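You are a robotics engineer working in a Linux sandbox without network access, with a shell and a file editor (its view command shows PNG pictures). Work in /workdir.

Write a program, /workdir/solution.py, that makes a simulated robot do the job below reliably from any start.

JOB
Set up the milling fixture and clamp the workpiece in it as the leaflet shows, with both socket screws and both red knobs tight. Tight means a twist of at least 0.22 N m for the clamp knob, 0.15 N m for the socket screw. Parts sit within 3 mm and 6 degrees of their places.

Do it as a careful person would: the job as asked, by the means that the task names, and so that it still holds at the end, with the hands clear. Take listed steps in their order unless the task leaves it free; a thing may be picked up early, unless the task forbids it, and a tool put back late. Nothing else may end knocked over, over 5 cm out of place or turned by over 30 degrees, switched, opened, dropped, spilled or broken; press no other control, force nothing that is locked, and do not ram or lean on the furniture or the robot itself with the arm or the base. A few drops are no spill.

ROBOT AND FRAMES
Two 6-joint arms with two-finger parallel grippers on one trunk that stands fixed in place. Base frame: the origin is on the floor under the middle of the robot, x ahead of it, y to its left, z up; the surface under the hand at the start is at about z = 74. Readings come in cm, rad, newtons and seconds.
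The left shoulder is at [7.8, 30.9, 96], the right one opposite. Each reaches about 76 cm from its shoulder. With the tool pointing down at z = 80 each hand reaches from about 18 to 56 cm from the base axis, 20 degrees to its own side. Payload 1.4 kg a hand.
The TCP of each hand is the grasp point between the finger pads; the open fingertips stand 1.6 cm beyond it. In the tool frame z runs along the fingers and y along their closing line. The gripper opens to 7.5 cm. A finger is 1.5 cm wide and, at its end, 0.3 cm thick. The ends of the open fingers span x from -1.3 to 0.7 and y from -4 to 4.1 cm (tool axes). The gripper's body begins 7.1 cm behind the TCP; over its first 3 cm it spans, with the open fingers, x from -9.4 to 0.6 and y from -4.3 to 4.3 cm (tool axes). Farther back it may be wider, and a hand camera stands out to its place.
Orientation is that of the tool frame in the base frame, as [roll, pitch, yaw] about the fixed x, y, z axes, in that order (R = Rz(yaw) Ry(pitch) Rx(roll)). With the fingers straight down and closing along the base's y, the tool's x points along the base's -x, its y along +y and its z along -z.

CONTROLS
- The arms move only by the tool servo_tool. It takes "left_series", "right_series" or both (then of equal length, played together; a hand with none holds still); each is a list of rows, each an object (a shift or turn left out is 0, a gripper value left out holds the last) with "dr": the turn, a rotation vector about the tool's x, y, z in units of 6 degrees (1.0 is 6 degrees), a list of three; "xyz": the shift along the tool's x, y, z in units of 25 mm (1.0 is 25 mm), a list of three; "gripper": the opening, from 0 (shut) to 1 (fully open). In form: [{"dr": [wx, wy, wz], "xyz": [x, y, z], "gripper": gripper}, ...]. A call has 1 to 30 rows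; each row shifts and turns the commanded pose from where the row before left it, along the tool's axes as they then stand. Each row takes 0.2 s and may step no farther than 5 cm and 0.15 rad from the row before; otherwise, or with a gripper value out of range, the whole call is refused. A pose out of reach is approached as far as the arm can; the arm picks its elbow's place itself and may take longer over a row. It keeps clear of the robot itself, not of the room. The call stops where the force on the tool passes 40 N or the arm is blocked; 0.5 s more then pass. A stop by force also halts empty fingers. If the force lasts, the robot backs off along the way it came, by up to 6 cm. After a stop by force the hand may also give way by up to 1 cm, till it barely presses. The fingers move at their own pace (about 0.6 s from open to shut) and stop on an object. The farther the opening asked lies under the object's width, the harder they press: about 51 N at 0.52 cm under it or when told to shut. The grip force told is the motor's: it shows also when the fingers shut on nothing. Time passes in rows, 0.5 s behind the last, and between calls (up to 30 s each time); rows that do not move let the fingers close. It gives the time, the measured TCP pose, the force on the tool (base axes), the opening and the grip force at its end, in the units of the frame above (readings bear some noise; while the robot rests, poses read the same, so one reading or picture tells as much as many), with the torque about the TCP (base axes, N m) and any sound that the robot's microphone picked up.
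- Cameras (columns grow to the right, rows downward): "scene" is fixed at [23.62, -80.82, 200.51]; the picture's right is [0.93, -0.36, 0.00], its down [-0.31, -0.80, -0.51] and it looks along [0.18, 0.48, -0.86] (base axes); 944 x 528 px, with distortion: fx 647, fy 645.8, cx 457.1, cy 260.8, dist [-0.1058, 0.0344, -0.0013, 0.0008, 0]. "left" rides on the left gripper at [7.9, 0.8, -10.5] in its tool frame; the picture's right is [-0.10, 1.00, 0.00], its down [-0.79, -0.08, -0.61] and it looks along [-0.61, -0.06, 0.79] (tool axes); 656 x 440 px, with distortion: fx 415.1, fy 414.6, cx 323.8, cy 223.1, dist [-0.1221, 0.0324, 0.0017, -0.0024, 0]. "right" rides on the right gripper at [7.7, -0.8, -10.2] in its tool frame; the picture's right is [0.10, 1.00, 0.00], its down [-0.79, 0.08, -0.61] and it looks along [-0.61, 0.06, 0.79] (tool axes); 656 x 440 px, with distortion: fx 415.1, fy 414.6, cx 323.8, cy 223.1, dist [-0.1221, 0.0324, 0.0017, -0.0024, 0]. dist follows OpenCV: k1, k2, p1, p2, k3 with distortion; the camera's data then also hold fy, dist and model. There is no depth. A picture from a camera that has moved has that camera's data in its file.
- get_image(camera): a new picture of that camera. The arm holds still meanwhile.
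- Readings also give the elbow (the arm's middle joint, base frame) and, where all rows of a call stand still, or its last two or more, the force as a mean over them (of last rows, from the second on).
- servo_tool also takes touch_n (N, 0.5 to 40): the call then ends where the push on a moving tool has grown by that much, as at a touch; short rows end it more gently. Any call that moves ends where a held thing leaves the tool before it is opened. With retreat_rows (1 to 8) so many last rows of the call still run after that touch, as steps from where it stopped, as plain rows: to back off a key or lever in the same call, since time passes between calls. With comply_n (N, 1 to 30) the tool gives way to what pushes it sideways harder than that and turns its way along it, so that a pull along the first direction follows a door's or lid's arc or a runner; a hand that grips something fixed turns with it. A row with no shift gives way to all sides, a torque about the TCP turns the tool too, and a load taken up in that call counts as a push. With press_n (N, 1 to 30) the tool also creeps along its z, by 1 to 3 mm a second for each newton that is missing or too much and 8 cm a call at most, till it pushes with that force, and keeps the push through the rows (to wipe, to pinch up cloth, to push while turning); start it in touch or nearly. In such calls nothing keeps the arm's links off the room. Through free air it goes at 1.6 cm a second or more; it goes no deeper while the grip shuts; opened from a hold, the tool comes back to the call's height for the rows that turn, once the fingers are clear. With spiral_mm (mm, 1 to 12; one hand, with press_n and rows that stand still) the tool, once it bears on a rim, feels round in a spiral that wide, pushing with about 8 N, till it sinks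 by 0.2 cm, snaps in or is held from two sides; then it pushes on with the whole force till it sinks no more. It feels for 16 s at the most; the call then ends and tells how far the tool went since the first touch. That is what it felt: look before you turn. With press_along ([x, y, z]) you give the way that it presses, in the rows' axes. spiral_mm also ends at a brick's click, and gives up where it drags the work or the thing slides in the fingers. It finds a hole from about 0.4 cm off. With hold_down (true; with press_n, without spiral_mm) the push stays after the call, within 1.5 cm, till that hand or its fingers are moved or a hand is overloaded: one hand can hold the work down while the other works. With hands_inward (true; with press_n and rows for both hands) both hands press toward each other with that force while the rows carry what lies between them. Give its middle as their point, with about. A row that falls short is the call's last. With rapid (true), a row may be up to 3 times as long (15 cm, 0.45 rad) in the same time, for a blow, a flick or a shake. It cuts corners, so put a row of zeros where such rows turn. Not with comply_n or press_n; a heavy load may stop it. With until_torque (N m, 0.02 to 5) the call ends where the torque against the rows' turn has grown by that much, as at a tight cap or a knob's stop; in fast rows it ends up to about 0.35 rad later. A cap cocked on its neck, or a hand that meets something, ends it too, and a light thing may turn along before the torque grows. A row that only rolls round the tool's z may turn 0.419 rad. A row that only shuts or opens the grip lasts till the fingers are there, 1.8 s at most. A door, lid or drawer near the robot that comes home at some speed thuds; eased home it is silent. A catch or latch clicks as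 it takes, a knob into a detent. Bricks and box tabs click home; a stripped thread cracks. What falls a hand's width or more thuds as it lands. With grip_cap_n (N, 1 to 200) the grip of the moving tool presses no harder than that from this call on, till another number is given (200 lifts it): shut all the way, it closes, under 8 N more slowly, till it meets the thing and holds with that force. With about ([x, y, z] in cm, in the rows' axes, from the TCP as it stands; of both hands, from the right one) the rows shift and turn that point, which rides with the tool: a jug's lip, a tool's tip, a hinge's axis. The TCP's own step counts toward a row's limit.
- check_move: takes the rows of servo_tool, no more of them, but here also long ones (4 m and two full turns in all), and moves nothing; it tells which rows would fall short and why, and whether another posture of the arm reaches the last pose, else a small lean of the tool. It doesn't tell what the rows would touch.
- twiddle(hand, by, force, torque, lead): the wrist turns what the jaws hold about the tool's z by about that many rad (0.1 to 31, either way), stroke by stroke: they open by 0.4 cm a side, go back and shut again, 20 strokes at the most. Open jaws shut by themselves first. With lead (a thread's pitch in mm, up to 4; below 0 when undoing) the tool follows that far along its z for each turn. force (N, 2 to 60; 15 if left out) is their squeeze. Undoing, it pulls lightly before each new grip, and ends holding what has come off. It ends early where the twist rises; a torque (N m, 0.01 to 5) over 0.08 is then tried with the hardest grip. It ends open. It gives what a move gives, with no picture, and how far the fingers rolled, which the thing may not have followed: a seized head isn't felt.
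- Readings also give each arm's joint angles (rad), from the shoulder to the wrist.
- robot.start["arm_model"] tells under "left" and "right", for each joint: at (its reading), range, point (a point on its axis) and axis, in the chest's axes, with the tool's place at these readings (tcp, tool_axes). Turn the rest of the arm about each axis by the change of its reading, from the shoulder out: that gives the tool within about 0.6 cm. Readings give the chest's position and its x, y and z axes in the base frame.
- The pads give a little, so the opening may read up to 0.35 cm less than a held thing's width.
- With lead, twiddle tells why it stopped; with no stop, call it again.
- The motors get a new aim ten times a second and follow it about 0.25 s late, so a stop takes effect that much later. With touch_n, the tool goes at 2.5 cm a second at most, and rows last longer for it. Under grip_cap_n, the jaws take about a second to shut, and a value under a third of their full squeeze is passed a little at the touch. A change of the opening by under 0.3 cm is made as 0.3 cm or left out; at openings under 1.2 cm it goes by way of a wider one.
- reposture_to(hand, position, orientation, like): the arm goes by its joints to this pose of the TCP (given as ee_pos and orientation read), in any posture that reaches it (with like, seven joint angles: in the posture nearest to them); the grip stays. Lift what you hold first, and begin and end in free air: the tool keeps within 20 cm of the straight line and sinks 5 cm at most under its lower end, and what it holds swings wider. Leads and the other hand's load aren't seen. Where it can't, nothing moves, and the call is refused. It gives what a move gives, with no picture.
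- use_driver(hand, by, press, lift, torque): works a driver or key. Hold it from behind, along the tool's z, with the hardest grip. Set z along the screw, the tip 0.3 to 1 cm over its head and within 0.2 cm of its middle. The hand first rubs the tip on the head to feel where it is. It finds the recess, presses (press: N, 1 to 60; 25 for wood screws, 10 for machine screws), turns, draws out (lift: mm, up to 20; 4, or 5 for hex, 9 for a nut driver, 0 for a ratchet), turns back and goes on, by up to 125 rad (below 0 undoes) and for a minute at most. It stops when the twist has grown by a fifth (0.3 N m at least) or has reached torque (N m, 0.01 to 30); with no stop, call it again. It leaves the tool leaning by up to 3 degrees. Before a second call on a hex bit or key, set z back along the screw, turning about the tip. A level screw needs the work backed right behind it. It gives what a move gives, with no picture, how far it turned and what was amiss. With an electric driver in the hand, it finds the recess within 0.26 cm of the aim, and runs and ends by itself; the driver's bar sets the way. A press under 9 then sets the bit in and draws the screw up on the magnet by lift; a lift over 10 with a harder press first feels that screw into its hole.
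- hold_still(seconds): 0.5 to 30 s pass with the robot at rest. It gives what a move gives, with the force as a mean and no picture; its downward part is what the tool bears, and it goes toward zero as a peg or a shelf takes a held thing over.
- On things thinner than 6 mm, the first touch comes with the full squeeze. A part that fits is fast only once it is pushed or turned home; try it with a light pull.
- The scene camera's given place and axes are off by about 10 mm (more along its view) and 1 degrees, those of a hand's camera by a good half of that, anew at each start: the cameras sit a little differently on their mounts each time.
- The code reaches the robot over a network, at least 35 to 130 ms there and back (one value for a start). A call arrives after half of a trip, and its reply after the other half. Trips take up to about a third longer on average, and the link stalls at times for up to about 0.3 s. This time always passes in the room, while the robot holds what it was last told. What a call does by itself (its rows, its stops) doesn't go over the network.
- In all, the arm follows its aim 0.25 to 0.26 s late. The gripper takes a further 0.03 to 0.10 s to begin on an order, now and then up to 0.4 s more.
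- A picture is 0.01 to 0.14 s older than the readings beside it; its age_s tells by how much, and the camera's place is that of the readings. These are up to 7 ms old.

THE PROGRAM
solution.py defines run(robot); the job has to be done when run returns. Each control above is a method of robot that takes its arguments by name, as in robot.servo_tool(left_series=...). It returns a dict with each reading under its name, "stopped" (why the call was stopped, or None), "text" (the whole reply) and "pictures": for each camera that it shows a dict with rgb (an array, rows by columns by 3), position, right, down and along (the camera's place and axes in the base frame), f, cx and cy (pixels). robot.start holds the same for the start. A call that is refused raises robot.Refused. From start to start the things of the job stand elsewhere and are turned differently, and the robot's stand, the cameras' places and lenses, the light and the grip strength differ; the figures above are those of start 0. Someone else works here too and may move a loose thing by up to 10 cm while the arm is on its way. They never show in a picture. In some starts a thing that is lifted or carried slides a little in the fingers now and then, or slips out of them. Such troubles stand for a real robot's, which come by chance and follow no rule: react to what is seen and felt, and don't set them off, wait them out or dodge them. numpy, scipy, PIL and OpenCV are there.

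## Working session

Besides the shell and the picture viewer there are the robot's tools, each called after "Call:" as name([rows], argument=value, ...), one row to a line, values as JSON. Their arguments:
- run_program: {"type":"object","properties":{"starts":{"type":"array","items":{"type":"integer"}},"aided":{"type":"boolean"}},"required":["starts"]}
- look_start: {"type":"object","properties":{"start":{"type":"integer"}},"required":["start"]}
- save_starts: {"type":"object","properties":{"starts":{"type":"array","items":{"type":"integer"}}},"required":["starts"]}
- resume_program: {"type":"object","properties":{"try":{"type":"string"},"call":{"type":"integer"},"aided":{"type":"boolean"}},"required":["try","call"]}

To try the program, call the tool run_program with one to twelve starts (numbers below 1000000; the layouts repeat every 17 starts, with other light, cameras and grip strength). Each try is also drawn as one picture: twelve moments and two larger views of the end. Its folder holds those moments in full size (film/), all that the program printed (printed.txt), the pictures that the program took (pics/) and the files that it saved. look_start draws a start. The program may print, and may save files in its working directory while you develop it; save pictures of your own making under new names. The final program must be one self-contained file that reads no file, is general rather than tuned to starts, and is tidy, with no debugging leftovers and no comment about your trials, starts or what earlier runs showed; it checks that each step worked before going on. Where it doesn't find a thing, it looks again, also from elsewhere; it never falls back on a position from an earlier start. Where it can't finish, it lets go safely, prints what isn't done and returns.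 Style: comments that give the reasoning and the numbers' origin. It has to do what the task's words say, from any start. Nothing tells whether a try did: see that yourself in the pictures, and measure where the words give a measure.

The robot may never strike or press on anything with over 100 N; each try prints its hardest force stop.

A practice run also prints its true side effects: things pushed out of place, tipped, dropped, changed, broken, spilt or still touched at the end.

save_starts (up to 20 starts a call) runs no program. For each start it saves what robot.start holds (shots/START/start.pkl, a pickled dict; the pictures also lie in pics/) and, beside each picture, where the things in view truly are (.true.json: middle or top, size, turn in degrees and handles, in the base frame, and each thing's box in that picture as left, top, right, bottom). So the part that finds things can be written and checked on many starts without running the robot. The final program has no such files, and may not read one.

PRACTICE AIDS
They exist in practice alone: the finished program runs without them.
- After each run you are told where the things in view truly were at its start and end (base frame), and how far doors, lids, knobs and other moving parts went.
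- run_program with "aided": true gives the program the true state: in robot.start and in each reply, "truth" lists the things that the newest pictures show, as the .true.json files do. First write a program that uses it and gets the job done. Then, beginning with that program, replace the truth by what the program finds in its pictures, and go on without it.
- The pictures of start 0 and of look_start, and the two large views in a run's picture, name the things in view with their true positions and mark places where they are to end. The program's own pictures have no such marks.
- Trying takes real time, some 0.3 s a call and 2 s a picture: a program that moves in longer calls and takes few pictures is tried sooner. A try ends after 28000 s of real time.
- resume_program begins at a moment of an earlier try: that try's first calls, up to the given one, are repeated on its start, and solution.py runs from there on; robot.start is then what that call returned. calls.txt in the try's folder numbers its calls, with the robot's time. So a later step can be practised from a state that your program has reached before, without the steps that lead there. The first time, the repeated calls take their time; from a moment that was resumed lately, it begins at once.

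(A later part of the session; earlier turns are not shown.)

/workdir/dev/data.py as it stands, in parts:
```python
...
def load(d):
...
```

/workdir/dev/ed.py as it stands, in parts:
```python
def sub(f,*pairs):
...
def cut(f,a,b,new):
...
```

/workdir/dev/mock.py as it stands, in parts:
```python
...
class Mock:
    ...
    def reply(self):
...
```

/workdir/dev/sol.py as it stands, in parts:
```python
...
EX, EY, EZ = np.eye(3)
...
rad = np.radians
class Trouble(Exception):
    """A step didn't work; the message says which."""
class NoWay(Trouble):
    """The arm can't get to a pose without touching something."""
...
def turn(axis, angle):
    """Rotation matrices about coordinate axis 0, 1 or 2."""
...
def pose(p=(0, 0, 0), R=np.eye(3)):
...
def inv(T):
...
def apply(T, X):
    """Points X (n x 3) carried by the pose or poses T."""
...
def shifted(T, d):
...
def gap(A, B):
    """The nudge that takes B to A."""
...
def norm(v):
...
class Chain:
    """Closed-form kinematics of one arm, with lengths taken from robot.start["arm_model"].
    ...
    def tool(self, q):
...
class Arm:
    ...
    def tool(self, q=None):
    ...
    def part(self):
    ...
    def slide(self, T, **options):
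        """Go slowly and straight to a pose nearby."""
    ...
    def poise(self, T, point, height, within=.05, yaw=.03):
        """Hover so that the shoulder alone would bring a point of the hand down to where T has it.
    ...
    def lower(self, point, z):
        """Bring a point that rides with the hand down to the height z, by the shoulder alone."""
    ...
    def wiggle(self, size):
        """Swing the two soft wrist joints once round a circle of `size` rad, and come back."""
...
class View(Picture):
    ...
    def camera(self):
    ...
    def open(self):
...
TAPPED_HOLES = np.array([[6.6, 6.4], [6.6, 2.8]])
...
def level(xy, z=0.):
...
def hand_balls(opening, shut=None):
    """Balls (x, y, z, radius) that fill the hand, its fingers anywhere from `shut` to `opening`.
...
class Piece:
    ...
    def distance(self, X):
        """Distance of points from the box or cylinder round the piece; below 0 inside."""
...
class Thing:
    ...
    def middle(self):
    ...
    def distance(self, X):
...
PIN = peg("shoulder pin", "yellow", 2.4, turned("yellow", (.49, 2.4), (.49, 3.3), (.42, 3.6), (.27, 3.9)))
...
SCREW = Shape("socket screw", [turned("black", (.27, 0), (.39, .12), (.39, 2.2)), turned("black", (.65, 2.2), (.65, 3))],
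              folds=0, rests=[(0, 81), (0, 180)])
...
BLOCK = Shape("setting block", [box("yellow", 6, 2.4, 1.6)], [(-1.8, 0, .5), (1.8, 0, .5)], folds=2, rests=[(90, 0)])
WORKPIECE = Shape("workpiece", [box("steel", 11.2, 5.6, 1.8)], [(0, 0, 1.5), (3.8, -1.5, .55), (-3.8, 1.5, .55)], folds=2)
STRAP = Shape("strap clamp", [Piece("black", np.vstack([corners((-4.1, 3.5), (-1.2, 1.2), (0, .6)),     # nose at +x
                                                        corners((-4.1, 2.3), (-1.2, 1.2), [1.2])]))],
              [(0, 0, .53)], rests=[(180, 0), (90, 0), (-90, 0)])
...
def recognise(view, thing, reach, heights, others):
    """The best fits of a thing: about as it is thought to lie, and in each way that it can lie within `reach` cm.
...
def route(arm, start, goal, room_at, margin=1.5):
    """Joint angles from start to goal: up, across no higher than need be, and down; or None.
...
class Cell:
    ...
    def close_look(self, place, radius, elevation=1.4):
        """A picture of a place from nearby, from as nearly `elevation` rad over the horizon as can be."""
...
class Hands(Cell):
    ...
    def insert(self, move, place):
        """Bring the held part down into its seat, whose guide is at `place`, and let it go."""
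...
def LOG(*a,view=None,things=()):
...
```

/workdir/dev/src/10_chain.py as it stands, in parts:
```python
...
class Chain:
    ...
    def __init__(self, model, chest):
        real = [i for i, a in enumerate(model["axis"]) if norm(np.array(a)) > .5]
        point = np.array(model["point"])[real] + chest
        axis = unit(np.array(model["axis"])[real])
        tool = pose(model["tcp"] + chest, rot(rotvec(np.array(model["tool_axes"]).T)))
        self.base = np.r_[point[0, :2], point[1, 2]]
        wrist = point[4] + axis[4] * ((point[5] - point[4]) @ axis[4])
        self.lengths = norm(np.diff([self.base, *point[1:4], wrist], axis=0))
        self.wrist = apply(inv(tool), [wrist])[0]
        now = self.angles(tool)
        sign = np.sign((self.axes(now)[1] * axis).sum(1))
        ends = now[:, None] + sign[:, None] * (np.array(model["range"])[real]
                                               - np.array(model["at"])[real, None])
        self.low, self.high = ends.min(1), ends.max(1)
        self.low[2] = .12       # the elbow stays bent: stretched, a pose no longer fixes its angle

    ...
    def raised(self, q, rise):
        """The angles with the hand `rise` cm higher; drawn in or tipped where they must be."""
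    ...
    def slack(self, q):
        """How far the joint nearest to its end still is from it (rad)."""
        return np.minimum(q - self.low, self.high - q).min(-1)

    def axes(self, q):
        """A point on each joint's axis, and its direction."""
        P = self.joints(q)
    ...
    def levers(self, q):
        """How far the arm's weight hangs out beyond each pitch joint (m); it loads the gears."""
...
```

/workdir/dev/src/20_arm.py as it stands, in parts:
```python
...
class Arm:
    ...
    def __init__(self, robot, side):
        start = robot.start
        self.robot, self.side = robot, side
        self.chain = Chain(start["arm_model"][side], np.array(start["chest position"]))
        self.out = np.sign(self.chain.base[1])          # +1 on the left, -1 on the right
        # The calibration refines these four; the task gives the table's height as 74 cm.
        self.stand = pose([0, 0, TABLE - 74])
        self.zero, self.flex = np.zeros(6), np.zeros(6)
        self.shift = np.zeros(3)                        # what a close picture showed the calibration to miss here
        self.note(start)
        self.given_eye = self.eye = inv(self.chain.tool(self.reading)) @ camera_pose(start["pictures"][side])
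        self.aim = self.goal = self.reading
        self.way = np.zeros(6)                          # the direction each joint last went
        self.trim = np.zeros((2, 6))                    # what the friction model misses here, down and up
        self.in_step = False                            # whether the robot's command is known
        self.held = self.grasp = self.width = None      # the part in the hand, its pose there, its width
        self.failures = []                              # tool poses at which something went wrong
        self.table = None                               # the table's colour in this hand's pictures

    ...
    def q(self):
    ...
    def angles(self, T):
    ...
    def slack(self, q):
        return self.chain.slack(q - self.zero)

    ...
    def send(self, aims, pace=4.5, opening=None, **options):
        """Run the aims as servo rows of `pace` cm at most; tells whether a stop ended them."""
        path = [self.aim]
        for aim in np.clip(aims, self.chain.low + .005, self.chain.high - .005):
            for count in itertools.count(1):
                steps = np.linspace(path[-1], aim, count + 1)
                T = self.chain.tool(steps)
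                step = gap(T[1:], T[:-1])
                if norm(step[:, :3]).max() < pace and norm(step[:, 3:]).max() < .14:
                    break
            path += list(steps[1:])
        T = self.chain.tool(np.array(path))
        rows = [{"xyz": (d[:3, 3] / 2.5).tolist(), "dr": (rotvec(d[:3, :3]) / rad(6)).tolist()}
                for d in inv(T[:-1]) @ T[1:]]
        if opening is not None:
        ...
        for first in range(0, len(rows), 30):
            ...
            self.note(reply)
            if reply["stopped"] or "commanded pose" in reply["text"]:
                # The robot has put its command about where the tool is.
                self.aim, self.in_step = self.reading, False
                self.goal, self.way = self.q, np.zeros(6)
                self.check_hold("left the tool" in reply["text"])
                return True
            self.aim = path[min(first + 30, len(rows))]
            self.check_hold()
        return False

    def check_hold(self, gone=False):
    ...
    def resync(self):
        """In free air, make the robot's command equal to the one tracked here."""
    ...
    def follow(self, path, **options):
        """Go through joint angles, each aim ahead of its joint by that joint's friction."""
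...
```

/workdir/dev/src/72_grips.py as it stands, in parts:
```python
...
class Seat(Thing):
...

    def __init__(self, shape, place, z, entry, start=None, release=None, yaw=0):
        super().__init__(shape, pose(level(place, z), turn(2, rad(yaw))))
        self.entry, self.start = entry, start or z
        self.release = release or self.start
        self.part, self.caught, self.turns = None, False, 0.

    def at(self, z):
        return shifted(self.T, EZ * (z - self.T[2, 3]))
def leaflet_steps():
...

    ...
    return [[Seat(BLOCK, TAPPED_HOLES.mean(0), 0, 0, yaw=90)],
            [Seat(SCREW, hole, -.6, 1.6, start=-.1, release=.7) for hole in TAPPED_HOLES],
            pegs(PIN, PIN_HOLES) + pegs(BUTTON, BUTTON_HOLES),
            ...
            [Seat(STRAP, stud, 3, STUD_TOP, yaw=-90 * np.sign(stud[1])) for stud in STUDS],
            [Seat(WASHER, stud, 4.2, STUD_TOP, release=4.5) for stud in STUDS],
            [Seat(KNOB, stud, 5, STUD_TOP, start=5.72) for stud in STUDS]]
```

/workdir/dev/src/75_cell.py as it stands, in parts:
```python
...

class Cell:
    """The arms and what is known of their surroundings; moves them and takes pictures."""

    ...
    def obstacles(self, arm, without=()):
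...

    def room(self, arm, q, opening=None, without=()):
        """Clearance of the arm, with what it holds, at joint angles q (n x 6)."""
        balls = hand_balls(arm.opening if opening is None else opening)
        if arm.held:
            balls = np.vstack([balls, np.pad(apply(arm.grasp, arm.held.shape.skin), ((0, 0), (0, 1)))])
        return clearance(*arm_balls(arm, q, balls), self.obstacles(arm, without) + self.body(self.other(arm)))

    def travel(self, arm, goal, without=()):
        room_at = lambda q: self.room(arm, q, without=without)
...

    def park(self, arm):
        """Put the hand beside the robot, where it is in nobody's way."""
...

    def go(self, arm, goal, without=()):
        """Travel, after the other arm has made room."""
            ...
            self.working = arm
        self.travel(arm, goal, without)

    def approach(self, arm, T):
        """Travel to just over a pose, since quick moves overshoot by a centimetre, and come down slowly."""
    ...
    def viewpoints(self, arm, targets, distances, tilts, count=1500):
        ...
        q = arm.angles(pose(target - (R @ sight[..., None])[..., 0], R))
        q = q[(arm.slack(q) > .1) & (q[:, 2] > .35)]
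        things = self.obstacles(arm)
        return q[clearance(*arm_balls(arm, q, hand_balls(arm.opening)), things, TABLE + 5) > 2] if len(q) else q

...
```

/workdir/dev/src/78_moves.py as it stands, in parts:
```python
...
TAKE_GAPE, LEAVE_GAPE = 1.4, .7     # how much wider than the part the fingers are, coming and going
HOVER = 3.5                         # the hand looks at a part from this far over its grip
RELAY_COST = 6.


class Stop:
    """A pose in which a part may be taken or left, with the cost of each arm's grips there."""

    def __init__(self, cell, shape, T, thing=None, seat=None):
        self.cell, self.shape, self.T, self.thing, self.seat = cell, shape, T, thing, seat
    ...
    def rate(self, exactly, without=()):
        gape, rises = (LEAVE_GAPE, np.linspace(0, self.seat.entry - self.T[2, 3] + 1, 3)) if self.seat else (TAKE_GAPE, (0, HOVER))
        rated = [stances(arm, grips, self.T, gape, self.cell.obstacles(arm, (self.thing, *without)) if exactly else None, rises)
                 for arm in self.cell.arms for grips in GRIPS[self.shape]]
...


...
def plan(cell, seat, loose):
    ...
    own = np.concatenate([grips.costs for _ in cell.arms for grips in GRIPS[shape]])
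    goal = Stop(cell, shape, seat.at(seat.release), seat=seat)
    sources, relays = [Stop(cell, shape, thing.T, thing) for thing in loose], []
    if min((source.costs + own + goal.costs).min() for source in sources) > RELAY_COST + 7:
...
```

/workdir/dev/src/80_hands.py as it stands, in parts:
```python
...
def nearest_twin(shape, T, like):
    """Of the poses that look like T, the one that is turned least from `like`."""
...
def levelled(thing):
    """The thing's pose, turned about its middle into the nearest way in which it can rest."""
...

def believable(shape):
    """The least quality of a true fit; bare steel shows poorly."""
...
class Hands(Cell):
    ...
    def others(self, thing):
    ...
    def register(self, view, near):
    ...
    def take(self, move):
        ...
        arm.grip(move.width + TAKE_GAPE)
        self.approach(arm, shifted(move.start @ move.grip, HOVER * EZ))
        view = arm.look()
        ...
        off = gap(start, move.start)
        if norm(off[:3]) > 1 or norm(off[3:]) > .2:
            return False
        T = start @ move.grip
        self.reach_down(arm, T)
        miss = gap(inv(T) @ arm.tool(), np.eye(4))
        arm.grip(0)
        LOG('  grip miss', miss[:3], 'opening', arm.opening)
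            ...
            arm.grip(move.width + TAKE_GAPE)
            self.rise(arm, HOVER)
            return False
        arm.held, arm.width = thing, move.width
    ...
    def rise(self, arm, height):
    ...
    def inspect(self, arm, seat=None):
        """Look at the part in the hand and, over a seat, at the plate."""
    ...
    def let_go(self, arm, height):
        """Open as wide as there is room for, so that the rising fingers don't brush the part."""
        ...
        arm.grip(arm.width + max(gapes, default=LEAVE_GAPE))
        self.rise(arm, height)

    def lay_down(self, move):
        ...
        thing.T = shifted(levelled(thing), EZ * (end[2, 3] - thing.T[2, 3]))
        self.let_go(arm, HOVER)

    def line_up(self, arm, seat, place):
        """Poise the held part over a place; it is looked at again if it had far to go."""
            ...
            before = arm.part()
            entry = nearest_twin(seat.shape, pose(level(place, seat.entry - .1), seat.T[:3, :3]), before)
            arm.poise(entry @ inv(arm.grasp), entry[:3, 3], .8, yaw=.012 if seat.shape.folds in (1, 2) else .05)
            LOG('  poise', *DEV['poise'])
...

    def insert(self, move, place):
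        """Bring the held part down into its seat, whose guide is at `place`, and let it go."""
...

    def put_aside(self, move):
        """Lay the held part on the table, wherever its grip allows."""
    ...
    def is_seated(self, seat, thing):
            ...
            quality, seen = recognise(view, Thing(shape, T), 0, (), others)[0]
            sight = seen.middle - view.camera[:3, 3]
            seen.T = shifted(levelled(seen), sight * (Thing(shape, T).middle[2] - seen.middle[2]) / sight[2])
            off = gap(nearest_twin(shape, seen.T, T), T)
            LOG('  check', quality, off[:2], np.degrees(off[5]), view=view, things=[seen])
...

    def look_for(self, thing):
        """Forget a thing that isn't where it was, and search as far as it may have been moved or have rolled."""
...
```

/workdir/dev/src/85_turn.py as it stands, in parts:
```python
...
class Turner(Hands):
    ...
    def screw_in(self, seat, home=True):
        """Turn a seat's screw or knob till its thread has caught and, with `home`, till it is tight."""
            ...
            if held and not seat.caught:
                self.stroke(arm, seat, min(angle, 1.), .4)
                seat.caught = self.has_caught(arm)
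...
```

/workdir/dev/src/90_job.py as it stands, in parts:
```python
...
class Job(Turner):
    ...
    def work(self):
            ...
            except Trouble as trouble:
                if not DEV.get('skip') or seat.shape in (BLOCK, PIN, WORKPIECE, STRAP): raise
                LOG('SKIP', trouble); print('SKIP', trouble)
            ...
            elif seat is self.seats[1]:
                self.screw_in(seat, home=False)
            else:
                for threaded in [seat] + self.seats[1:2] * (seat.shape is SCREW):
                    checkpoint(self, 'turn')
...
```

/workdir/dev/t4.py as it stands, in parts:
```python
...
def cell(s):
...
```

```bash
cd /workdir && cat dev/rec.py dev/e12.py dev/build.sh dev/lg.sh dev/ed.py dev/data.py dev/t4.py dev/truth.py dev/calls.py; ls runs | tail -20; ls shots
```

```text
import pickle, time, os, sys, traceback, io
np.set_printoptions(precision=2, suppress=True, linewidth=200)
class Rec:
    """dev only: logs replies"""
    def __init__(self, robot, first=0):
        self.r=robot; self.Refused=robot.Refused; self.start=robot.start; self.log=[]; self.last=robot.start; self.first=first; self.pics=0; DEV['robot']=self
    def __getattr__(self, name):
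        if name.startswith('__') or name in ('r','log'): raise AttributeError(name)
        def call(**k):
            try: x=getattr(self.r,name)(**k)
            except self.Refused as e:
                self.log.append((name,k,'REFUSED '+str(e))); LOG('REFUSED',name,e); raise
            y={a:b for a,b in x.items() if a!='pictures'}
            y['pictures']={c:{a:b for a,b in p.items() if a!='rgb'} for c,p in (x.get('pictures') or {}).items()}
            self.log.append((name,k,y))
            if 't' in x: self.last=x
            self.reply=x
            if x.get('stopped'): LOG('    STOPPED',x['stopped'])
            return x
        return call
    @property
    def n(self): return self.first+sum(not isinstance(x[2],str) for x in self.log)
    def dump(self):
        pickle.dump((dict(self.start),self.log),open('log.pkl','wb')); open('dev.txt','w').write('\n'.join(DEV['lines'])+'\n')
DEV={'lines':[],'robot':None,'pic':0}
def _names():
    out={}
    for k,v in globals().items():
        if isinstance(v,Shape) or (isinstance(v,type) and v.__module__==Shape.__module__): out[id(v)]=k
    return out
def dumps(x):
    names=_names(); f=io.BytesIO()
    class P(pickle.Pickler):
        def persistent_id(self,o):
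            if isinstance(o,Rec): return 'ROBOT'
            if isinstance(o,View): o.__dict__.pop('image',None); o.__dict__.pop('open',None)
            return names.get(id(o))
    P(f).dump(x); return f.getvalue()
def loads(b,robot=None):
    class U(pickle.Unpickler):
        def persistent_load(self,k): return robot if k=='ROBOT' else globals()[k]
    return U(io.BytesIO(b)).load()
def checkpoint(x,tag=''):
    n=DEV['robot'].n; open(f'ck_{n}.pkl','wb').write(dumps(x)); LOG(f'== ck {n} {tag}')
def LOG(*a,view=None,things=()):
    r=DEV['robot']
    if r is None: return
    line=f"{r.n:4d} {r.last.get('t',0):6.0f} "+' '.join(f'{x:.2f}' if isinstance(x,float) else str(x) for x in a)
    if view is not None:
        DEV['pic']+=1; tr=TRUTH(things[0]) if things else None
        if tr is not None: line+=f" ERR{(things[0].middle-tr[0]).round(2)} y{tr[1]:.0f} t{tr[2]:.0f}"; view.truth=tr
        line+=f" #{DEV['pic']}"
        im=cv2.resize(view.rgb,None,fx=2,fy=2,interpolation=cv2.INTER_CUBIC); im=(255*(im/255.)**.7).astype(np.uint8)
        for t in things:
            for u,v in shown_edges(view,t)[1]*2+.5: im[max(int(v),0):int(v)+2,max(int(u),0):int(u)+2]=(255,0,255)
        u,v=(view.project([things[0].middle])[0]*2).astype(int) if things else view.size
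        u,v=np.clip(u,260,im.shape[1]-260),np.clip(v,220,im.shape[0]-220)
        im=np.ascontiguousarray(im[v-220:v+220,u-260:u+260]); cv2.putText(im,f"#{DEV['pic']}",(5,20),0,.7,(255,255,0),2)
        cv2.imwrite(f"o_{DEV['pic']}.jpg",im[:,:,::-1])
        open(f"v_{DEV['pic']}.pkl",'wb').write(dumps((view,things)))
    DEV['lines'].append(line)
def guarded(robot,f):
    try: f()
    except Exception as e: LOG(traceback.format_exc()[-900:]); print(repr(e))
    finally: robot.dump()
def KEEP(name,x):
    if DEV['robot'] is not None: open(f"{name}_{DEV['robot'].n}.pkl",'wb').write(dumps(x))
def resumed(robot,run,n):
    robot=Rec(robot,n); c=loads(open(f'/workdir/runs/{run}/ck_{n}.pkl','rb').read(),robot); DEV['cell']=c; return robot,c
ORIGIN={0:(47,-5),1:(47,5),2:(42,-15),3:(52,-10),4:(42,-10),5:(42,-5),6:(52,-5),7:(47,-10),8:(47,-15),9:(52,0),10:(47,-5),11:(47,5),12:(52,-10),14:(52,-10),13:(42,-5),15:(42,0),16:(47,0)}
def TRUTH(thing):
    """true middle (plate frame), yaw, tilt of the nearest thing of that kind"""
    r=DEV['robot']; t=r.reply.get('truth') if r and hasattr(r,'log') and r.log else None
    if not t: return None
    t=t['things'] if isinstance(t,dict) else t
    c=DEV.get('cell'); o=-c.arms[0].stand[:3,:3].T@c.arms[0].stand[:3,3]
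    o=min((np.r_[x-.3,y,76] for x,y in ORIGIN.values()),key=lambda p:norm(p-o))
    own=[(np.array(x['centre'])-o,x['yaw'],x['tilt']) for x in t if x['name'].split()[-1]==thing.shape.name.split()[-1] and ('block' not in x['name'] or x['name']==thing.shape.name)]
    return min(own,key=lambda x:norm(x[0]-thing.middle)) if own else None
def run(robot):
    robot=Rec(robot)
    def job():
        DEV['skip']=1
        c=DEV['cell']=Job(robot); c.look_around(); c.work(); checkpoint(c,'end'); c.stand_clear()
    guarded(robot,job)
#!/bin/bash
cd /workdir; cat dev/src/*.py "$@" > solution.py; cat dev/src/*.py dev/rec.py > dev/sol.py; python3 -m py_compile solution.py
#!/bin/bash
# dev/lg.sh RUN [from-call] [to-call]
awk -v a=${2:-0} -v b=${3:-99999} '($1+0>=a && $1+0<=b) || $1+0==0' /workdir/runs/$1/dev.txt | sed -E 's/array//g; s/np.float64//g; s/ +/ /g; s/\[ /[/g; s/([^0-9])0\./\1./g; s/ \]/]/g' | cut -c1-${W:-170}
def sub(f,*pairs):
    p='/workdir/dev/src/'+f; s=open(p).read()
    for a,b in zip(pairs[::2],pairs[1::2]):
        assert s.count(a)==1,(f,a,s.count(a)); s=s.replace(a,b)
    open(p,'w').write(s)
def cut(f,a,b,new):
    p='/workdir/dev/src/'+f; s=open(p).read()
    i=s.index(a); j=s.index(b,i+1) if b else len(s); open(p,'w').write(s[:i]+new+s[j:])
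from replay import *
import json
from sol import *
import sol
np.set_printoptions(precision=2, suppress=True, linewidth=200)
def shot(f):
    j=json.load(open(f[:-4]+'.json')); j['rgb']=cv2.imread(f)[:,:,::-1].copy(); return j
def load(d):
    r=Replay(d); c=Cell(r); V,truth=pickle.load(open(d+'/views.pkl','rb')); views=[]
    for v in V:
        arm=c.arms[v['side']=='left']; w=View(arm,shot(v['file'])); w.links,w.opening=v['links'],v['opening']; w.file=v['file']; views.append(w)
    return c,views,truth
def grid(ims,n):
    ims=list(ims)
    while len(ims)%n: ims.append(ims[0]*0)
    return np.vstack([np.hstack(ims[i:i+n]) for i in range(0,len(ims),n)])
def save(f,im): cv2.imwrite(f,np.clip(im,0,255).astype(np.uint8)[:,:,::-1])
def calibrated(d):
    """cell with a calibration like the program's (cached), views"""
    c,views,truth=load(d); f=d+'/cal.pkl'
    if os.path.exists(f):
        c.calibration.sights,c.calibration.tips,c.calibration.values=pickle.load(open(f,'rb')); c.calibration.misses(c.calibration.values)
    else:
        for arm in c.arms:
            own=[v for v in views if v.arm is arm]
            if len(own)<8: continue
            c.calibration.tips[arm.side]=fingertip_pixels(own[:13])
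            for v in own[:26]:
                if len(c.calibration.sights[arm.side])<13: c.learn_from(v)
            c.calibration.solve()
        pickle.dump((c.calibration.sights,c.calibration.tips,c.calibration.values),open(f,'wb'))
    return c,views
def crop(v,p,half,n=240):
    """upright virtual close-up of point p, +-half cm"""
    C=v.camera; z=unit(p-C[:3,3]); x=np.cross(z,EZ); x=unit(x) if norm(x)>.05 else EY; y=np.cross(z,x)
    g=np.linspace(-half,half,n); X=p+g[None,:,None]*x+g[:,None,None]*y
    U=v.project(X.reshape(-1,3)).reshape(n,n,2).astype(np.float32)
    return cv2.remap(v.rgb,U,None,cv2.INTER_CUBIC)
SH={'rest button':BUTTON,'heel post':POST,'shoulder pin':PIN,'tooling ball':BALL,'socket screw':SCREW,'thick washer':WASHER,'clamp knob':KNOB,'setting block':BLOCK,'aluminum workpiece':WORKPIECE,'strap clamp':STRAP,'plug block':PLUG_BLOCK,'key block':KEY_BLOCK,'yellow hex key':KEY}
def true_things(s):
    from truth import truth
    out=[]
    for t in truth(s):
        if t['name'] not in SH: continue
        sh=SH[t['name']]; R=turn(2,rad(t['yaw']+180*(sh is STRAP)))@turn(1,rad(t['tilt']))
        out.append(Thing(sh,pose(t['c']-R@sh.middle,R)))
    return out
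def overlay(v,camera,things,p,half,n=240,gamma=.7,others=()):
    z=unit(p-camera[:3,3]); x=np.cross(z,EZ); x=unit(x) if norm(x)>.05 else EY; y=np.cross(z,x)
    g=np.linspace(-half,half,n); X=p+g[None,:,None]*x+g[:,None,None]*y
    U=v.pixels(apply(inv(camera),X.reshape(-1,3))).reshape(n,n,2).astype(np.float32)
    im=(255*(cv2.remap(v.rgb,U,None,cv2.INTER_CUBIC)/255.)**gamma).astype(np.uint8)
    for t in things:
        X=shown_edges(v,t,others)[0]-camera[:3,3]; X=X/(X@z)[:,None]*norm(p-camera[:3,3])
        for a,b in np.c_[X@x,X@y]: 
            i,j=int(round((b/half+1)*(n-1)/2)),int(round((a/half+1)*(n-1)/2))
            if 0<=i<n-1 and 0<=j<n-1: im[i:i+2,j:j+2]=(255,0,255)
    return im
def ck(run,n):
    return loads(open(f'/workdir/runs/{run}/ck_{n}.pkl','rb').read())
def vw(run,k):
    return loads(open(f'/workdir/runs/{run}/v_{k}.pkl','rb').read())
def drawn(view,things,extra=None,txt='',size=(260,220)):
    im=cv2.resize(view.rgb,None,fx=2,fy=2,interpolation=cv2.INTER_CUBIC); im=(255*(im/255.)**.7).astype(np.uint8)
    for t in things:
        for u,v in shown_edges(view,t)[1]*2+.5: im[max(int(v),0):int(v)+2,max(int(u),0):int(u)+2]=(255,0,255)
    if extra is not None:
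        for u,v in view.project(extra[view.shows(extra)])*2+.5: im[max(int(v),0):int(v)+2,max(int(u),0):int(u)+2]=(0,255,0)
    u,v=(view.project([things[0].middle])[0]*2).astype(int); a,b=size
    u,v=np.clip(u,a,im.shape[1]-a),np.clip(v,b,im.shape[0]-b)
    im=np.ascontiguousarray(im[v-b:v+b,u-a:u+a]); cv2.putText(im,txt,(5,20),0,.6,(255,255,0),2); return im
from data import *
from truth import ORIGIN
import time
class R: pass
def cell(s):
    r=R(); r.start=pickle.load(open(f'shots/{s}/start.pkl','rb')); c=Cell(r); c.surveyed=True
    for arm in c.arms: arm.stand=pose([-ORIGIN[s%17][0]+.3,-ORIGIN[s%17][1],-76])
    c.things+=true_things(s); return c
if __name__=='__main__':
  for s in map(int,sys.argv[1:]):
    c=cell(s); t0=time.time(); out=[]; done=[]
    for step in leaflet_steps():
        for seat in step:
            loose=[t for t in c.things if t.shape is seat.shape and t not in done]; txt=seat.shape.name[-5:]
            if not loose: txt+='?'
            for k in range(5 if loose else 0):
                m=plan(c,seat,loose)
                if m is None: txt+=' NONE'; c.things.remove(loose[0]); break
                txt+=f' {m.arm.side[0]}{m.cost:.0f}'
                if m.seat: c.things.remove(m.thing); break
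                m.thing.T=m.end; txt+=f'(t{np.degrees(np.arccos(m.end[2,2])):.0f})'
            done.append(seat); c.things.append(seat); out.append(txt)
    print(s,f'{time.time()-t0:.0f}s','|'.join(out),flush=True)
import json,glob,pickle,numpy as np
ORIGIN={0:(47,-5),1:(47,5),2:(42,-15),3:(52,-10),4:(42,-10),5:(42,-5),6:(52,-5),7:(47,-10),8:(47,-15),9:(52,0),10:(47,-5),11:(47,5),12:(52,-10),14:(52,-10),13:(42,-5),15:(42,0),16:(47,0)}
def truth(s):
    s%=17; T={}
    for f in glob.glob(f'/workdir/shots/{s}/pics/*.true.json'):
        for t in json.load(open(f))['things']: T[t['name'],tuple(np.round(t['centre']))]=t
    for f in glob.glob(f'/workdir/runs/01[123]_start{s}/views.pkl'):
        for t in pickle.load(open(f,'rb'))[1]:
            if not any(k[0]==t['name'] and np.linalg.norm(np.array(k[1])-t['centre'])<1.5 for k in T): T[t['name'],tuple(np.round(t['centre']))]=t
    o=np.r_[ORIGIN[s],76]-[.2,0,0]
    return [dict(name=t['name'],c=(np.array(t['centre'])-o).round(2).tolist(),size=t['size'],yaw=t['yaw'],tilt=t['tilt']) for t in T.values()]
if __name__=='__main__':
    import sys
    for t in truth(int(sys.argv[1])): print(t)
import pickle,sys,numpy as np
run,a,b=sys.argv[1],int(sys.argv[2]),int(sys.argv[3]); key=sys.argv[4] if len(sys.argv)>4 else None
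st,log=pickle.load(open(f'/workdir/runs/{run}/log.pkl','rb'))
total=len(open(f'/workdir/runs/{run}/calls.txt').read().strip().split('\n')); n=total-sum(not isinstance(x[2],str) for x in log); side='right'
for name,k,y in log:
    if isinstance(y,str): continue
    n+=1; side='left' if 'left_series' in k or k.get('hand')=='left' else 'right' if 'right_series' in k or k.get('hand')=='right' else side
    if a<=n<=b and 't' in y:
        print(n,name[:5],side[0],len(k.get(side+'_series',[])),y[side+'_ee_pos'],y[side+'_ft_force'],y[side+'_opening'],*[(t['centre'],t['yaw'],t['tilt']) for t in y.get('truth',[]) if key and key in t['name']], (y['stopped'] or '')[:40])
015_start9
016_start0
016_start4
016_start9
017_start4
018_start4
019_start4
020_start4
021_start4
022_start0
022_start13
022_start4
022_start5
023_start4
024_start13
025_start13
026_start11
026_start13
026_start4
027_start4
0
1
10
11
12
13
14
15
16
2
3
4
5
6
7
8
9
```

View /workdir/start0/pics/000_scene.png

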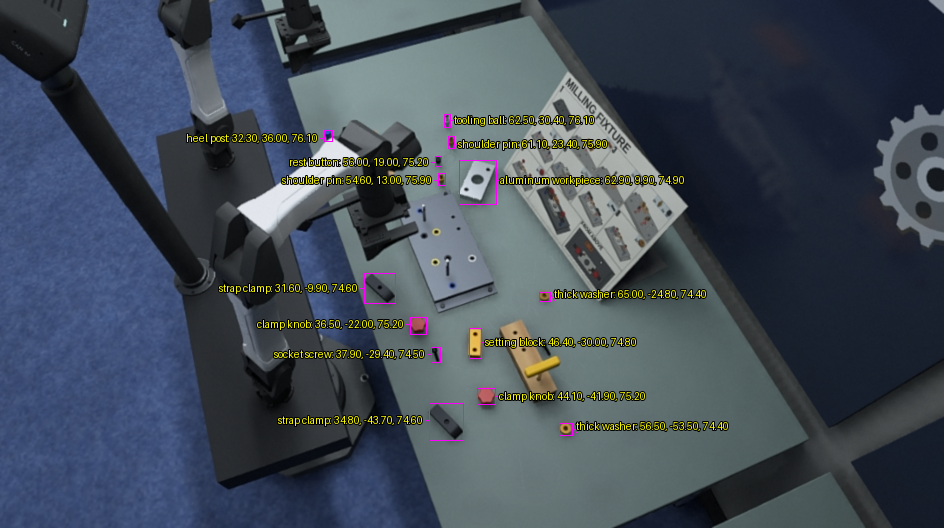

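```bash
cd /workdir && cat dev/sheet.py dev/t7.py dev/replay.py | head -80; ls runs/026_start13 | head -30; W=150 dev/lg.sh 026_start13 | head -120
```

```text
import sys,cv2,numpy as np,glob
ims=[]
for a in sys.argv[1:]:
    d,ks=a.split(':'); d=glob.glob(f'/workdir/runs/{d}')[0] if '_' in d else a
    for k in ks.split(','):
        im=cv2.imread(f'{d}/o_{k}.jpg'); cv2.putText(im,d.split('/')[-1],(60,20),0,.6,(0,255,255),1); ims.append(im)
n=3 if len(ims)<10 else 4
while len(ims)%n: ims.append(ims[0]*0)
im=np.vstack([np.hstack(ims[i:i+n]) for i in range(0,len(ims),n)])
if n==4: im=cv2.resize(im,None,fx=.77,fy=.77,interpolation=cv2.INTER_AREA)
cv2.imwrite('/workdir/v/a.png',im)
from data import *
import sys
run,a,b=sys.argv[1],int(sys.argv[2]),int(sys.argv[3])
st,log=pickle.load(open(f'/workdir/runs/{run}/log.pkl','rb'))
class R: start=st
arms={s:Arm(R,s) for s in ('left','right')}
cmd={s:arms[s].chain.tool(arms[s].aim) for s in arms}
n=0
for name,k,y in log:
    if isinstance(y,str):
        if a<=n<=b: print('   ',name,y[:200])
        continue
    n+=1
    if name=='reposture_to': s=k['hand']; cmd[s]=pose(k['position'],Rotation.from_euler('xyz',k['orientation']).as_matrix())
    elif name=='servo_tool':
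        s='left' if 'left_series' in k else 'right'
        for r in k[s+'_series']: cmd[s]=cmd[s]@pose(np.array(r.get('xyz',[0,0,0]))*2.5,rot(np.array(r.get('dr',[0,0,0]))*rad(6)))
    else: continue
    arms[s].note(y); ch=arms[s].chain
    if y['stopped'] or 'commanded pose' in y['text']: cmd[s]=ch.tool(arms[s].reading)
    lead=ch.angles(cmd[s])-arms[s].reading
    extra=[l for l in y['text'].split('\n') if not l.startswith(('t:','left_','right_','chest','right joints','left joints'))]
    if a<=n<=b and (len(sys.argv)<5 or abs(lead).max()>.09 or extra): print(n,name[:5],s[0],arms[s].reading.round(2),(lead*1000).round().astype(int),np.array(y[s+'_joint angles'])[3],' '.join(extra)[:200])
import sys; sys.path.insert(0,'/workdir/dev')
import pickle, glob, cv2, numpy as np, runpy, os, types
class End(BaseException): pass
class Replay:
    class Refused(Exception): pass
    def __init__(self,d,strict=True):
        self.d=d; self.start,self.log=pickle.load(open(d+'/log.pkl','rb')); self.i=0; self.strict=strict; self.file=None
        self.files=[f for f in sorted(glob.glob(d+'/pics/*.png'),key=lambda f:int(os.path.basename(f).split('_')[0])) if not os.path.basename(f).startswith('000_')]; self.k=0
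    def __getattr__(self,name):
        if name.startswith('__'): raise AttributeError(name)
        def call(**k):
            if self.i>=len(self.log): raise End()
            n,kk,y=self.log[self.i]; self.i+=1
            if n!=name: raise End(f'diverged at call {self.i}: {name} vs {n}')
            if isinstance(y,str): raise self.Refused(y)
            y=dict(y)
            if name=='get_image':
                self.file=self.files[self.k]; self.k+=1
                y['pictures']={c:dict(p,rgb=cv2.imread(self.file)[:,:,::-1].copy()) for c,p in y['pictures'].items()}
            return y
        return call
def module(path):
    m=types.ModuleType('prog'); sys.modules['prog']=m; exec(compile(open(path).read(),path,'exec'),m.__dict__); return m
calls.txt
ck_128.pkl
dev.txt
film
film.png
log.pkl
o_1.jpg
o_2.jpg
o_3.jpg
o_4.jpg
o_5.jpg
o_6.jpg
pics
printed.txt
solution.py
v_1.pkl
v_2.pkl
v_3.pkl
v_4.pkl
v_5.pkl
v_6.pkl
views_128.pkl
 128 215 survey [('p knob', .8, ([-.3, -39.1, -.8])), ('p knob', .8, ([-7.2, -38.9, -.8])), ('l post', .73, ([-13.9, -2. , .1])), (' block', .73, ([13
 128 215 == ck 128 setting block
 134 260 take setting block right cost 1.4 r0 lean 23 q [.84 .84 .56] off [.01 -.09 .17] ERR[-.02 -.05 .17] y-101 t0 #1
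 142 272 grip miss [-.11 . -.12] opening 5.92
 147 281 hand .89 [-.13 .14 -1.04] reg 81 .46 [.04 -. -.11] at [.02 -.19 .85] ERR[.22 .02 -.05] y-90 t1 #2
 155 291 poise 8 [-.06 -.03] [.2 .3 .2] .96
 156 294 probe [-.02 -.05 -.07] [-1.8 -1. 2.8]
 158 295 hand .72 [.1 -.14 .4] reg 0 .00 [.04 -. -.11] at ERR[.04 -.03 .05] y-90 t1 #3
 164 304 check .71 [-.26 -.03] -.18 ERR[-.06 -.03 .] y-90 t0 #4
 167 308 check .76 [-.26 -.01] -.01 ERR[-.06 -.01 .] y-90 t0 #5
 170 312 check .74 [-.26 -.01] -.06 ERR[-.06 -.01 .] y-90 t0 #6
 170 312 Traceback (most recent call last):
 File "solution.py", line 2287, in guarded
 try: f()
 ~^^
 File "solution.py", line 2308, in job
 c=DEV['cell']=Job(robot); c.look_around(); c.work(); checkpoint(c,'end'); c.stand_clear()
 ~~~~~~^^
 File "solution.py", line 2204, in work
 self.fill(seat)
 ~~~~~~~~~^^^^^^
 File "solution.py", line 2189, in fill
 move = self.next_move(seat)
 File "solution.py", line 2156, in next_move
 raise Trouble(f"the {seat.shape.name} is out of reach")
<run_path>.Trouble: the setting block is out of reach
```

```bash
cd /workdir && cat > dev/t10.py <<'E'
import pickle,glob,re,collections,sys
C=collections.Counter(); ex={}
for f in sorted(glob.glob('runs/0'+(sys.argv[1] if len(sys.argv)>1 else '2')+'*/log.pkl')):
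    try: st,log=pickle.load(open(f,'rb'))
    except Exception as e: continue
    for name,k,y in log:
        t=y if isinstance(y,str) else y.get('text','')
        for l in t.split('\n'):
            if l.startswith(('t:','left_','right_','chest','right joints','left joints')): continue
            key=name+': '+re.sub(r'-?[0-9.]+','#',l)[:230]; key=key.replace('left','S').replace('right','S')
            C[key]+=1
for k,n in C.most_common(40): print(n,k)
E
python3 dev/t10.py
```

```text
910 get_image: taken
576 servo_tool: stops so far: #, the hardest at # N
90 hold_still: stops so far: #, the hardest at # N
8 servo_tool: S hand out of reach, approached as far as the arm can: row # (row #: the arm would meet the robot's body; short by # cm and # rad)
6 servo_tool: stopped in row # (S hand): the held thing S the tool; the commanded pose is now the measured one
3 servo_tool: stopped in row # (S hand): the torque grew by the amount asked; the commanded pose is now the measured one
1 servo_tool: heard: thud
1 servo_tool: S hand out of reach, approached as far as the arm can: row # (row #: joint # at its end (# is at the shoulder); short by # cm and # rad)
1 servo_tool: stopped in row # (S hand): the force on the tool passed its limit at # N (the readings are from after the stop); the commanded pose is now the measured one
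1 reposture_to: stops so far: #, the hardest at # N
```

```bash
cd /workdir && python3 - <<'E'
import pickle,numpy as np
for s in (0,3,7,12):
    st=pickle.load(open(f'shots/{s}/start.pkl','rb'))
    for side in ('left','right'):
        m=st['arm_model'][side]; print(s,side,np.round(np.array(st[side+'_ee_pos'])-m['tcp'],3),st['chest position'], m['point'][0],m['point'][1])
print(m['range'])
E
python3 - <<'E'
import sys; sys.path.insert(0,'/workdir/dev')
from data import *
st=pickle.load(open('/workdir/shots/0/start.pkl','rb'))
c=Chain(st['arm_model']['right'],np.array([0,0,96.])); print(c.low,c.high,c.base,c.lengths)
E
```

```text
0 left [ 0.  0. 96.] [-0.01, -0.0, 95.99] [6.0, 30.0, -4.09] [7.8, 30.87, 0.0]
0 right [ 0.000e+00 -1.000e-02  9.601e+01] [-0.01, -0.0, 95.99] [6.0, -30.0, -4.09] [7.75, -29.04, 0.0]
3 left [ 0.000e+00 -1.000e-02  9.597e+01] [-0.01, -0.02, 95.99] [6.0, 30.0, -4.09] [7.87, 30.71, 0.0]
3 right [ 0.  0. 96.] [-0.01, -0.02, 95.99] [6.0, -30.0, -4.09] [7.96, -29.59, 0.0]
7 left [1.000e-02 2.000e-02 9.601e+01] [-0.0, -0.0, 96.0] [6.0, 30.0, -4.09] [7.77, 29.07, 0.0]
7 right [1.0e-02 0.0e+00 9.6e+01] [-0.0, -0.0, 96.0] [6.0, -30.0, -4.09] [7.65, -31.13, 0.0]
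12 left [-2.000e-02  0.000e+00  9.601e+01] [0.01, -0.02, 96.0] [6.0, 30.0, -4.09] [7.36, 28.53, 0.0]
12 right [-1.000e-02  0.000e+00  9.599e+01] [0.01, -0.02, 96.0] [6.0, -30.0, -4.09] [7.99, -29.78, 0.0]
[[-2.58309, 3.01942], [-1.53589, 2.05949], [0.0, 0.0], [0.03491, 3.05433], [-1.53589, 1.53589], [0.03491, 3.10669], [-2.05949, 2.05949]]
[-2.58 -1.54  0.12 -1.3  -1.54 -2.06] [3.02 2.06 2.81 1.78 1.54 2.06] [  6. -30.  96.] [ 2.   26.4  25.23  7.4 ]
```

```bash
cd /workdir && cat > /tmp/p1.py <<'E'
import sys; sys.path.insert(0,'/workdir/dev')
from ed import *
sub('10_chain.py',
'''        self.low[2] = .12       # the elbow stays bent: stretched, a pose no longer fixes its angle''',
'''        self.low[2] = .15       # the elbow stays bent: stretched, a pose no longer fixes its angle''',
'''        """How far the joint nearest to its end still is from it (rad)."""
        return np.minimum(q - self.low, self.high - q).min(-1)''',
'''        """How far the joint nearest to its end still is from it (rad).

        The reach that the elbow has left goes with the square of its angle.
        """
        return np.minimum(np.minimum(q - self.low, self.high - q).min(-1), q[..., 2] ** 2 - .04)''')
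sub('20_arm.py',
'''np.array(start["chest position"]))''','''np.round(start["chest position"], 1))''',
'''            if reply["stopped"] or "commanded pose" in reply["text"]:
                # The robot has put its command about where the tool is.
''','''            self.aim = path[min(first + 30, len(rows))]
            if reply["stopped"] or "out of reach" in reply["text"] or abs(self.aim - self.reading).max() > .3:
                # The robot has put its command about where the tool is.
''',
'''                return True
            self.aim = path[min(first + 30, len(rows))]
''','''                return True
''')
sub('20_arm.py','''        return self.chain.slack(q - self.zero)''','''        return self.chain.slack(q - self.zero - self.flex * self.chain.levers(q))''')
cut('75_cell.py','    def travel(self','    def park(self','''    def way(self, arm, goal):
        """Joint angles that lead to the goal: straight over the things or, failing that, by some detour."""
        room_at = functools.partial(self.room, arm)
        if (way := route(arm, arm.goal, goal, room_at)) is not None:
            return way
        for _ in range(40):
            via = arm.chain.raised((arm.goal + goal) / 2 + self.random.normal(0, .35, 6), 8.)
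            if arm.slack(via) > .1 and via[1] > FOLDED and room_at(via[None])[0] > 2:
                legs = [route(arm, *ends, room_at) for ends in ((arm.goal, via), (via, goal))]
                if all(leg is not None for leg in legs):
                    return np.vstack(legs)
        raise NoWay("there is no free way for the arm")

    def travel(self, arm, goal):
        for _ in range(3):
            way = self.way(arm, goal)
            fading = np.exp(-norm(goal - arm.goal))     # what was learnt holds only near where it was
            arm.trim, arm.shift = arm.trim * fading, arm.shift * fading
            stopped = arm.follow(way)
            arm.resync()
            if not stopped:
                return
            LOG('TROUBLE travel stopped')
            arm.follow(arm.chain.raised(arm.goal, np.array([2., 4])))
            arm.resync()
        raise NoWay("the arm is stopped on its way")

''')
sub('75_cell.py',
'''    def room(self, arm, q, opening=None, without=()):''','''    def room(self, arm, q):''',
'''hand_balls(arm.opening if opening is None else opening)''','''hand_balls(arm.opening)''',
'''self.obstacles(arm, without) + self.body''','''self.obstacles(arm) + self.body''',
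'''    def go(self, arm, goal, without=()):''','''    def go(self, arm, goal):''',
'''        self.travel(arm, goal, without)''','''        self.travel(arm, goal)''',
'''        q = q[(arm.slack(q) > .1) & (q[:, 2] > .35)]''','''        q = q[(arm.slack(q) > .1) & (q[:, 1] > FOLDED)]''',
'''class Cell:''','''FOLDED = -.1        # with the upper arm leaning farther back, the robot may find its own body in the way


class Cell:''')
sub('72_grips.py',
'''    def __init__(self, shape, place, z, entry, start=None, release=None, yaw=0):
        super().__init__(shape, pose(level(place, z), turn(2, rad(yaw))))
        self.entry, self.start = entry, start or z
        self.release = release or self.start
''','''    def __init__(self, shape, place, z, entry, start=None, release=None, yaw=0):
        super().__init__(shape, pose(level(place, z), turn(2, rad(yaw))))
        self.entry, self.start = entry, start or z
        self.release = release or self.start
        # What is set down is pressed a little; what falls the last bit may be held that much too low.
        self.aim, self.lowest = (release, release - .3) if release else (self.start - .35, self.start)
''',
'''start=-.1, release=.7)''','''start=-.1, release=.9)''',
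'''release=4.5)''','''release=4.7)''')
sub('78_moves.py',
'''HOVER = 3.5                         # the hand looks at a part from this far over its grip
RELAY_COST = 6.
''','''RELAY_COST = 6.


def hover(shape, T):
    """How far over its grip the hand looks at a part: with the fingertips well over its top."""
    return max(3.5, np.ptp(apply(T, shape.points)[:, 2]) + 1.2)
''',
'''        gape, rises = (LEAVE_GAPE, np.linspace(0, self.seat.entry - self.T[2, 3] + 1, 3)) if self.seat else (TAKE_GAPE, (0, HOVER))
''','''        gape, rises = TAKE_GAPE, np.array([0, .7, 1]) * hover(self.shape, self.T)
        if self.seat:
            gape, rises = LEAVE_GAPE, np.linspace(0, self.seat.entry - self.T[2, 3] + 1, 3)
''',
'''    goal = Stop(cell, shape, seat.at(seat.release), seat=seat)
    sources, relays''','''    # One that lies on the plate is in the way there, so it goes first.
    astray = [thing for thing in loose if cell.plate.distance(thing.middle[None])[0] < thing.middle[2]  + .1][:1]
    loose = astray or loose
    goal = Stop(cell, shape, seat.at(seat.lowest), *astray, seat=seat)
    sources, relays''')
sub('80_hands.py',
'''        self.approach(arm, shifted(move.start @ move.grip, HOVER * EZ))''','''        height = hover(shape, move.start)
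        self.approach(arm, shifted(move.start @ move.grip, height * EZ))''',
'''        if norm(off[:3]) > 1 or norm(off[3:]) > .2:
            return False
        T = start @ move.grip
''','''        T = start @ move.grip
        if norm(off[:3]) > 1 or norm(off[3:]) > .2 or arm.slack(arm.angles(T)) < .025:
            return False
''',
'''            self.rise(arm, HOVER)
            return False''','''            self.rise(arm, height)
            return False''',
'''        self.rise(arm, HOVER)
        return True''','''        self.rise(arm, 3.5)
        return True''',
'''        self.let_go(arm, HOVER)''','''        self.let_go(arm, hover(thing.shape, thing.T))''')
E
python3 /tmp/p1.py; grep -n HOVER dev/src/*
```

```text
(no output)
```

```bash
cd /workdir && cat > /tmp/p2.py <<'E'
import sys; sys.path.insert(0,'/workdir/dev')
from ed import *
sub('72_grips.py','release - .3) if release','release - .4) if release','release=.9)','release=.8)')
sub('80_hands.py',
'''def believable(shape):''','''def at_height(view, thing, z):
    """A fitted thing's pose, levelled and moved along the line of sight till its underside is at z."""
    sight = thing.middle - view.camera[:3, 3]
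    return shifted(levelled(thing), sight * (z + thing.shape.middle[2] - thing.middle[2]) / sight[2])


def believable(shape):''',
'''            entry = nearest_twin(seat.shape, pose(level(place, seat.entry - .1), seat.T[:3, :3]), before)
''','''            # The arc slants. A screw takes it half and half, or it would drag the loose block along.
            depth = .35 if seat.shape is SCREW else .1
            entry = nearest_twin(seat.shape, pose(level(place, seat.entry - depth), seat.T[:3, :3]), before)
''')
cut('80_hands.py','    def insert(self','    def put_aside(self','''    def sink(self, arm, seat):
        """Lower the poised part into its guide; tells whether it is down."""
        height = lambda: arm.part()[2, 3]
        inside = lambda: height() < max(seat.entry - .35, seat.release + .3)
        arm.lower(arm.part()[:3, 3], max(seat.entry - .7, seat.aim))
        # On a rim, the part is rubbed round till it finds its way; so it is where it jams.
        for size in (.03, .045):
            LOG('  probe', arm.part()[:3, 3] - seat.at(seat.entry)[:3, 3], arm.force)
            if inside():
                break
            arm.wiggle(size)
        if not inside():
            return False
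        if height() > seat.release + .15:
            arm.slide(shifted(arm.tool(), EZ * (seat.aim - height())), learn=False)
            for size in (.04, .07):
                LOG('  down', arm.part()[:3, 3] - seat.at(seat.release)[:3, 3], arm.force)
                if height() < seat.release + .3 or seat.shape is SCREW:
                    break
                arm.wiggle(size)
        # A part that slides up between the fingers feels the same as one that goes in.
        self.inspect(arm)
        return height() < max(seat.entry - .25, seat.release + .45)

    def square_up(self, arm, seat):
        """Nothing guides the block. But once it stands on the plate, a picture tells its place exactly."""
        for _ in range(3):
            view, block = self.inspect(arm, seat), arm.held
            block.T = shifted(block.T, (at_height(view, block, 0) - levelled(block))[:3, 3])
            arm.grasp, goal = inv(view.tool) @ block.T, nearest_twin(BLOCK, seat.T, block.T)
            off = gap(block.T, goal)
            LOG('  square', off[:3], np.degrees(off[5]))
            if norm(off[:2]) < .11 and abs(off[5]) < rad(1.7):
                return
            self.rise(arm, 1)
            arm.poise(goal @ inv(arm.grasp), goal[:3, 3], .8, yaw=.012)
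            arm.lower(arm.part()[:3, 3], seat.aim)

    def insert(self, move, place):
        """Bring the held part down into its seat, whose guide is at `place`, and let it go."""
        arm, thing, seat = move.arm, move.thing, move.seat
        self.approach(arm, shifted(move.end, level(place, seat.entry + 1.4) - move.end[:3, 3]) @ inv(arm.grasp))
        for _ in range(5):
            self.line_up(arm, seat, place)
            if self.sink(arm, seat):
                break
            self.rise(arm, max(seat.entry + 1.1 - arm.part()[2, 3], .5))
        else:
            raise Trouble(f"the {thing.shape.name} won't go in")
        if seat.shape is BLOCK:
            self.square_up(arm, seat)
        for _ in range(3 * (norm(place - seat.T[:2, 3]) > .25)):      # the screw draws the block to its place
            if norm(off := level(seat.T[:2, 3] - arm.part()[:2, 3])) > .15:
                arm.slide(shifted(arm.tool(), off + EZ * (seat.release - arm.part()[2, 3])))
        thing.T = nearest_twin(thing.shape, seat.at(seat.start), arm.part())
        self.let_go(arm, seat.entry - seat.release + 2)

''')
sub('80_hands.py','''            sight = seen.middle - view.camera[:3, 3]
            seen.T = shifted(levelled(seen), sight * (Thing(shape, T).middle[2] - seen.middle[2]) / sight[2])
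''','''            seen.T = at_height(view, seen, T[2, 3])
''',
'''    def look_for(self, thing):''','''    def locate_block(self, block):
        """See where the block lies on the plate; work on a screw may have pushed it."""
        view = self.close_look(block.middle, 4)
        self.register(view, block.middle)
        quality, seen = max((fit for fit in recognise(view, block, 2, [0], self.others(block)) if fit[1].T[2, 2] > .9),
                            key=lambda fit: fit[0])
        if quality > believable(BLOCK):
            block.T = at_height(view, seen, 0)
        LOG('  block', quality, block.T[:2, 3] - TAPPED_HOLES.mean(0), view=view, things=[block])

    def look_for(self, thing):''')
sub('85_turn.py','min(angle, 1.), .4)','min(angle, 1.6), .4)')
sub('90_job.py','''                self.screw_in(seat, home=False)
''','''                self.screw_in(seat, home=False)
                self.locate_block(self.seats[0].part)
''',
'''seat.shape in (BLOCK, PIN, WORKPIECE, STRAP): raise''','''seat.shape in (BLOCK, WORKPIECE, STRAP): raise''')
E
python3 /tmp/p2.py; dev/build.sh dev/rec.py dev/e12.py; python3 dev/t4.py 4 13
```

```text
4 29s block r1|screw r5|screw r13(t81) r4|r pin r3|r pin l3|utton r3|utton l3| ball r3| post r2| post r2|piece l1|clamp r2|clamp r2|asher r4|asher r4| knob r1| knob r1
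13 30s block r1|screw r12(t81) l4|screw?|r pin r3|r pin l3|utton l3|utton r3| ball l3| post l1| post r2|piece l1|clamp l2|clamp r2|asher r4|asher r4| knob r1| knob r1
```

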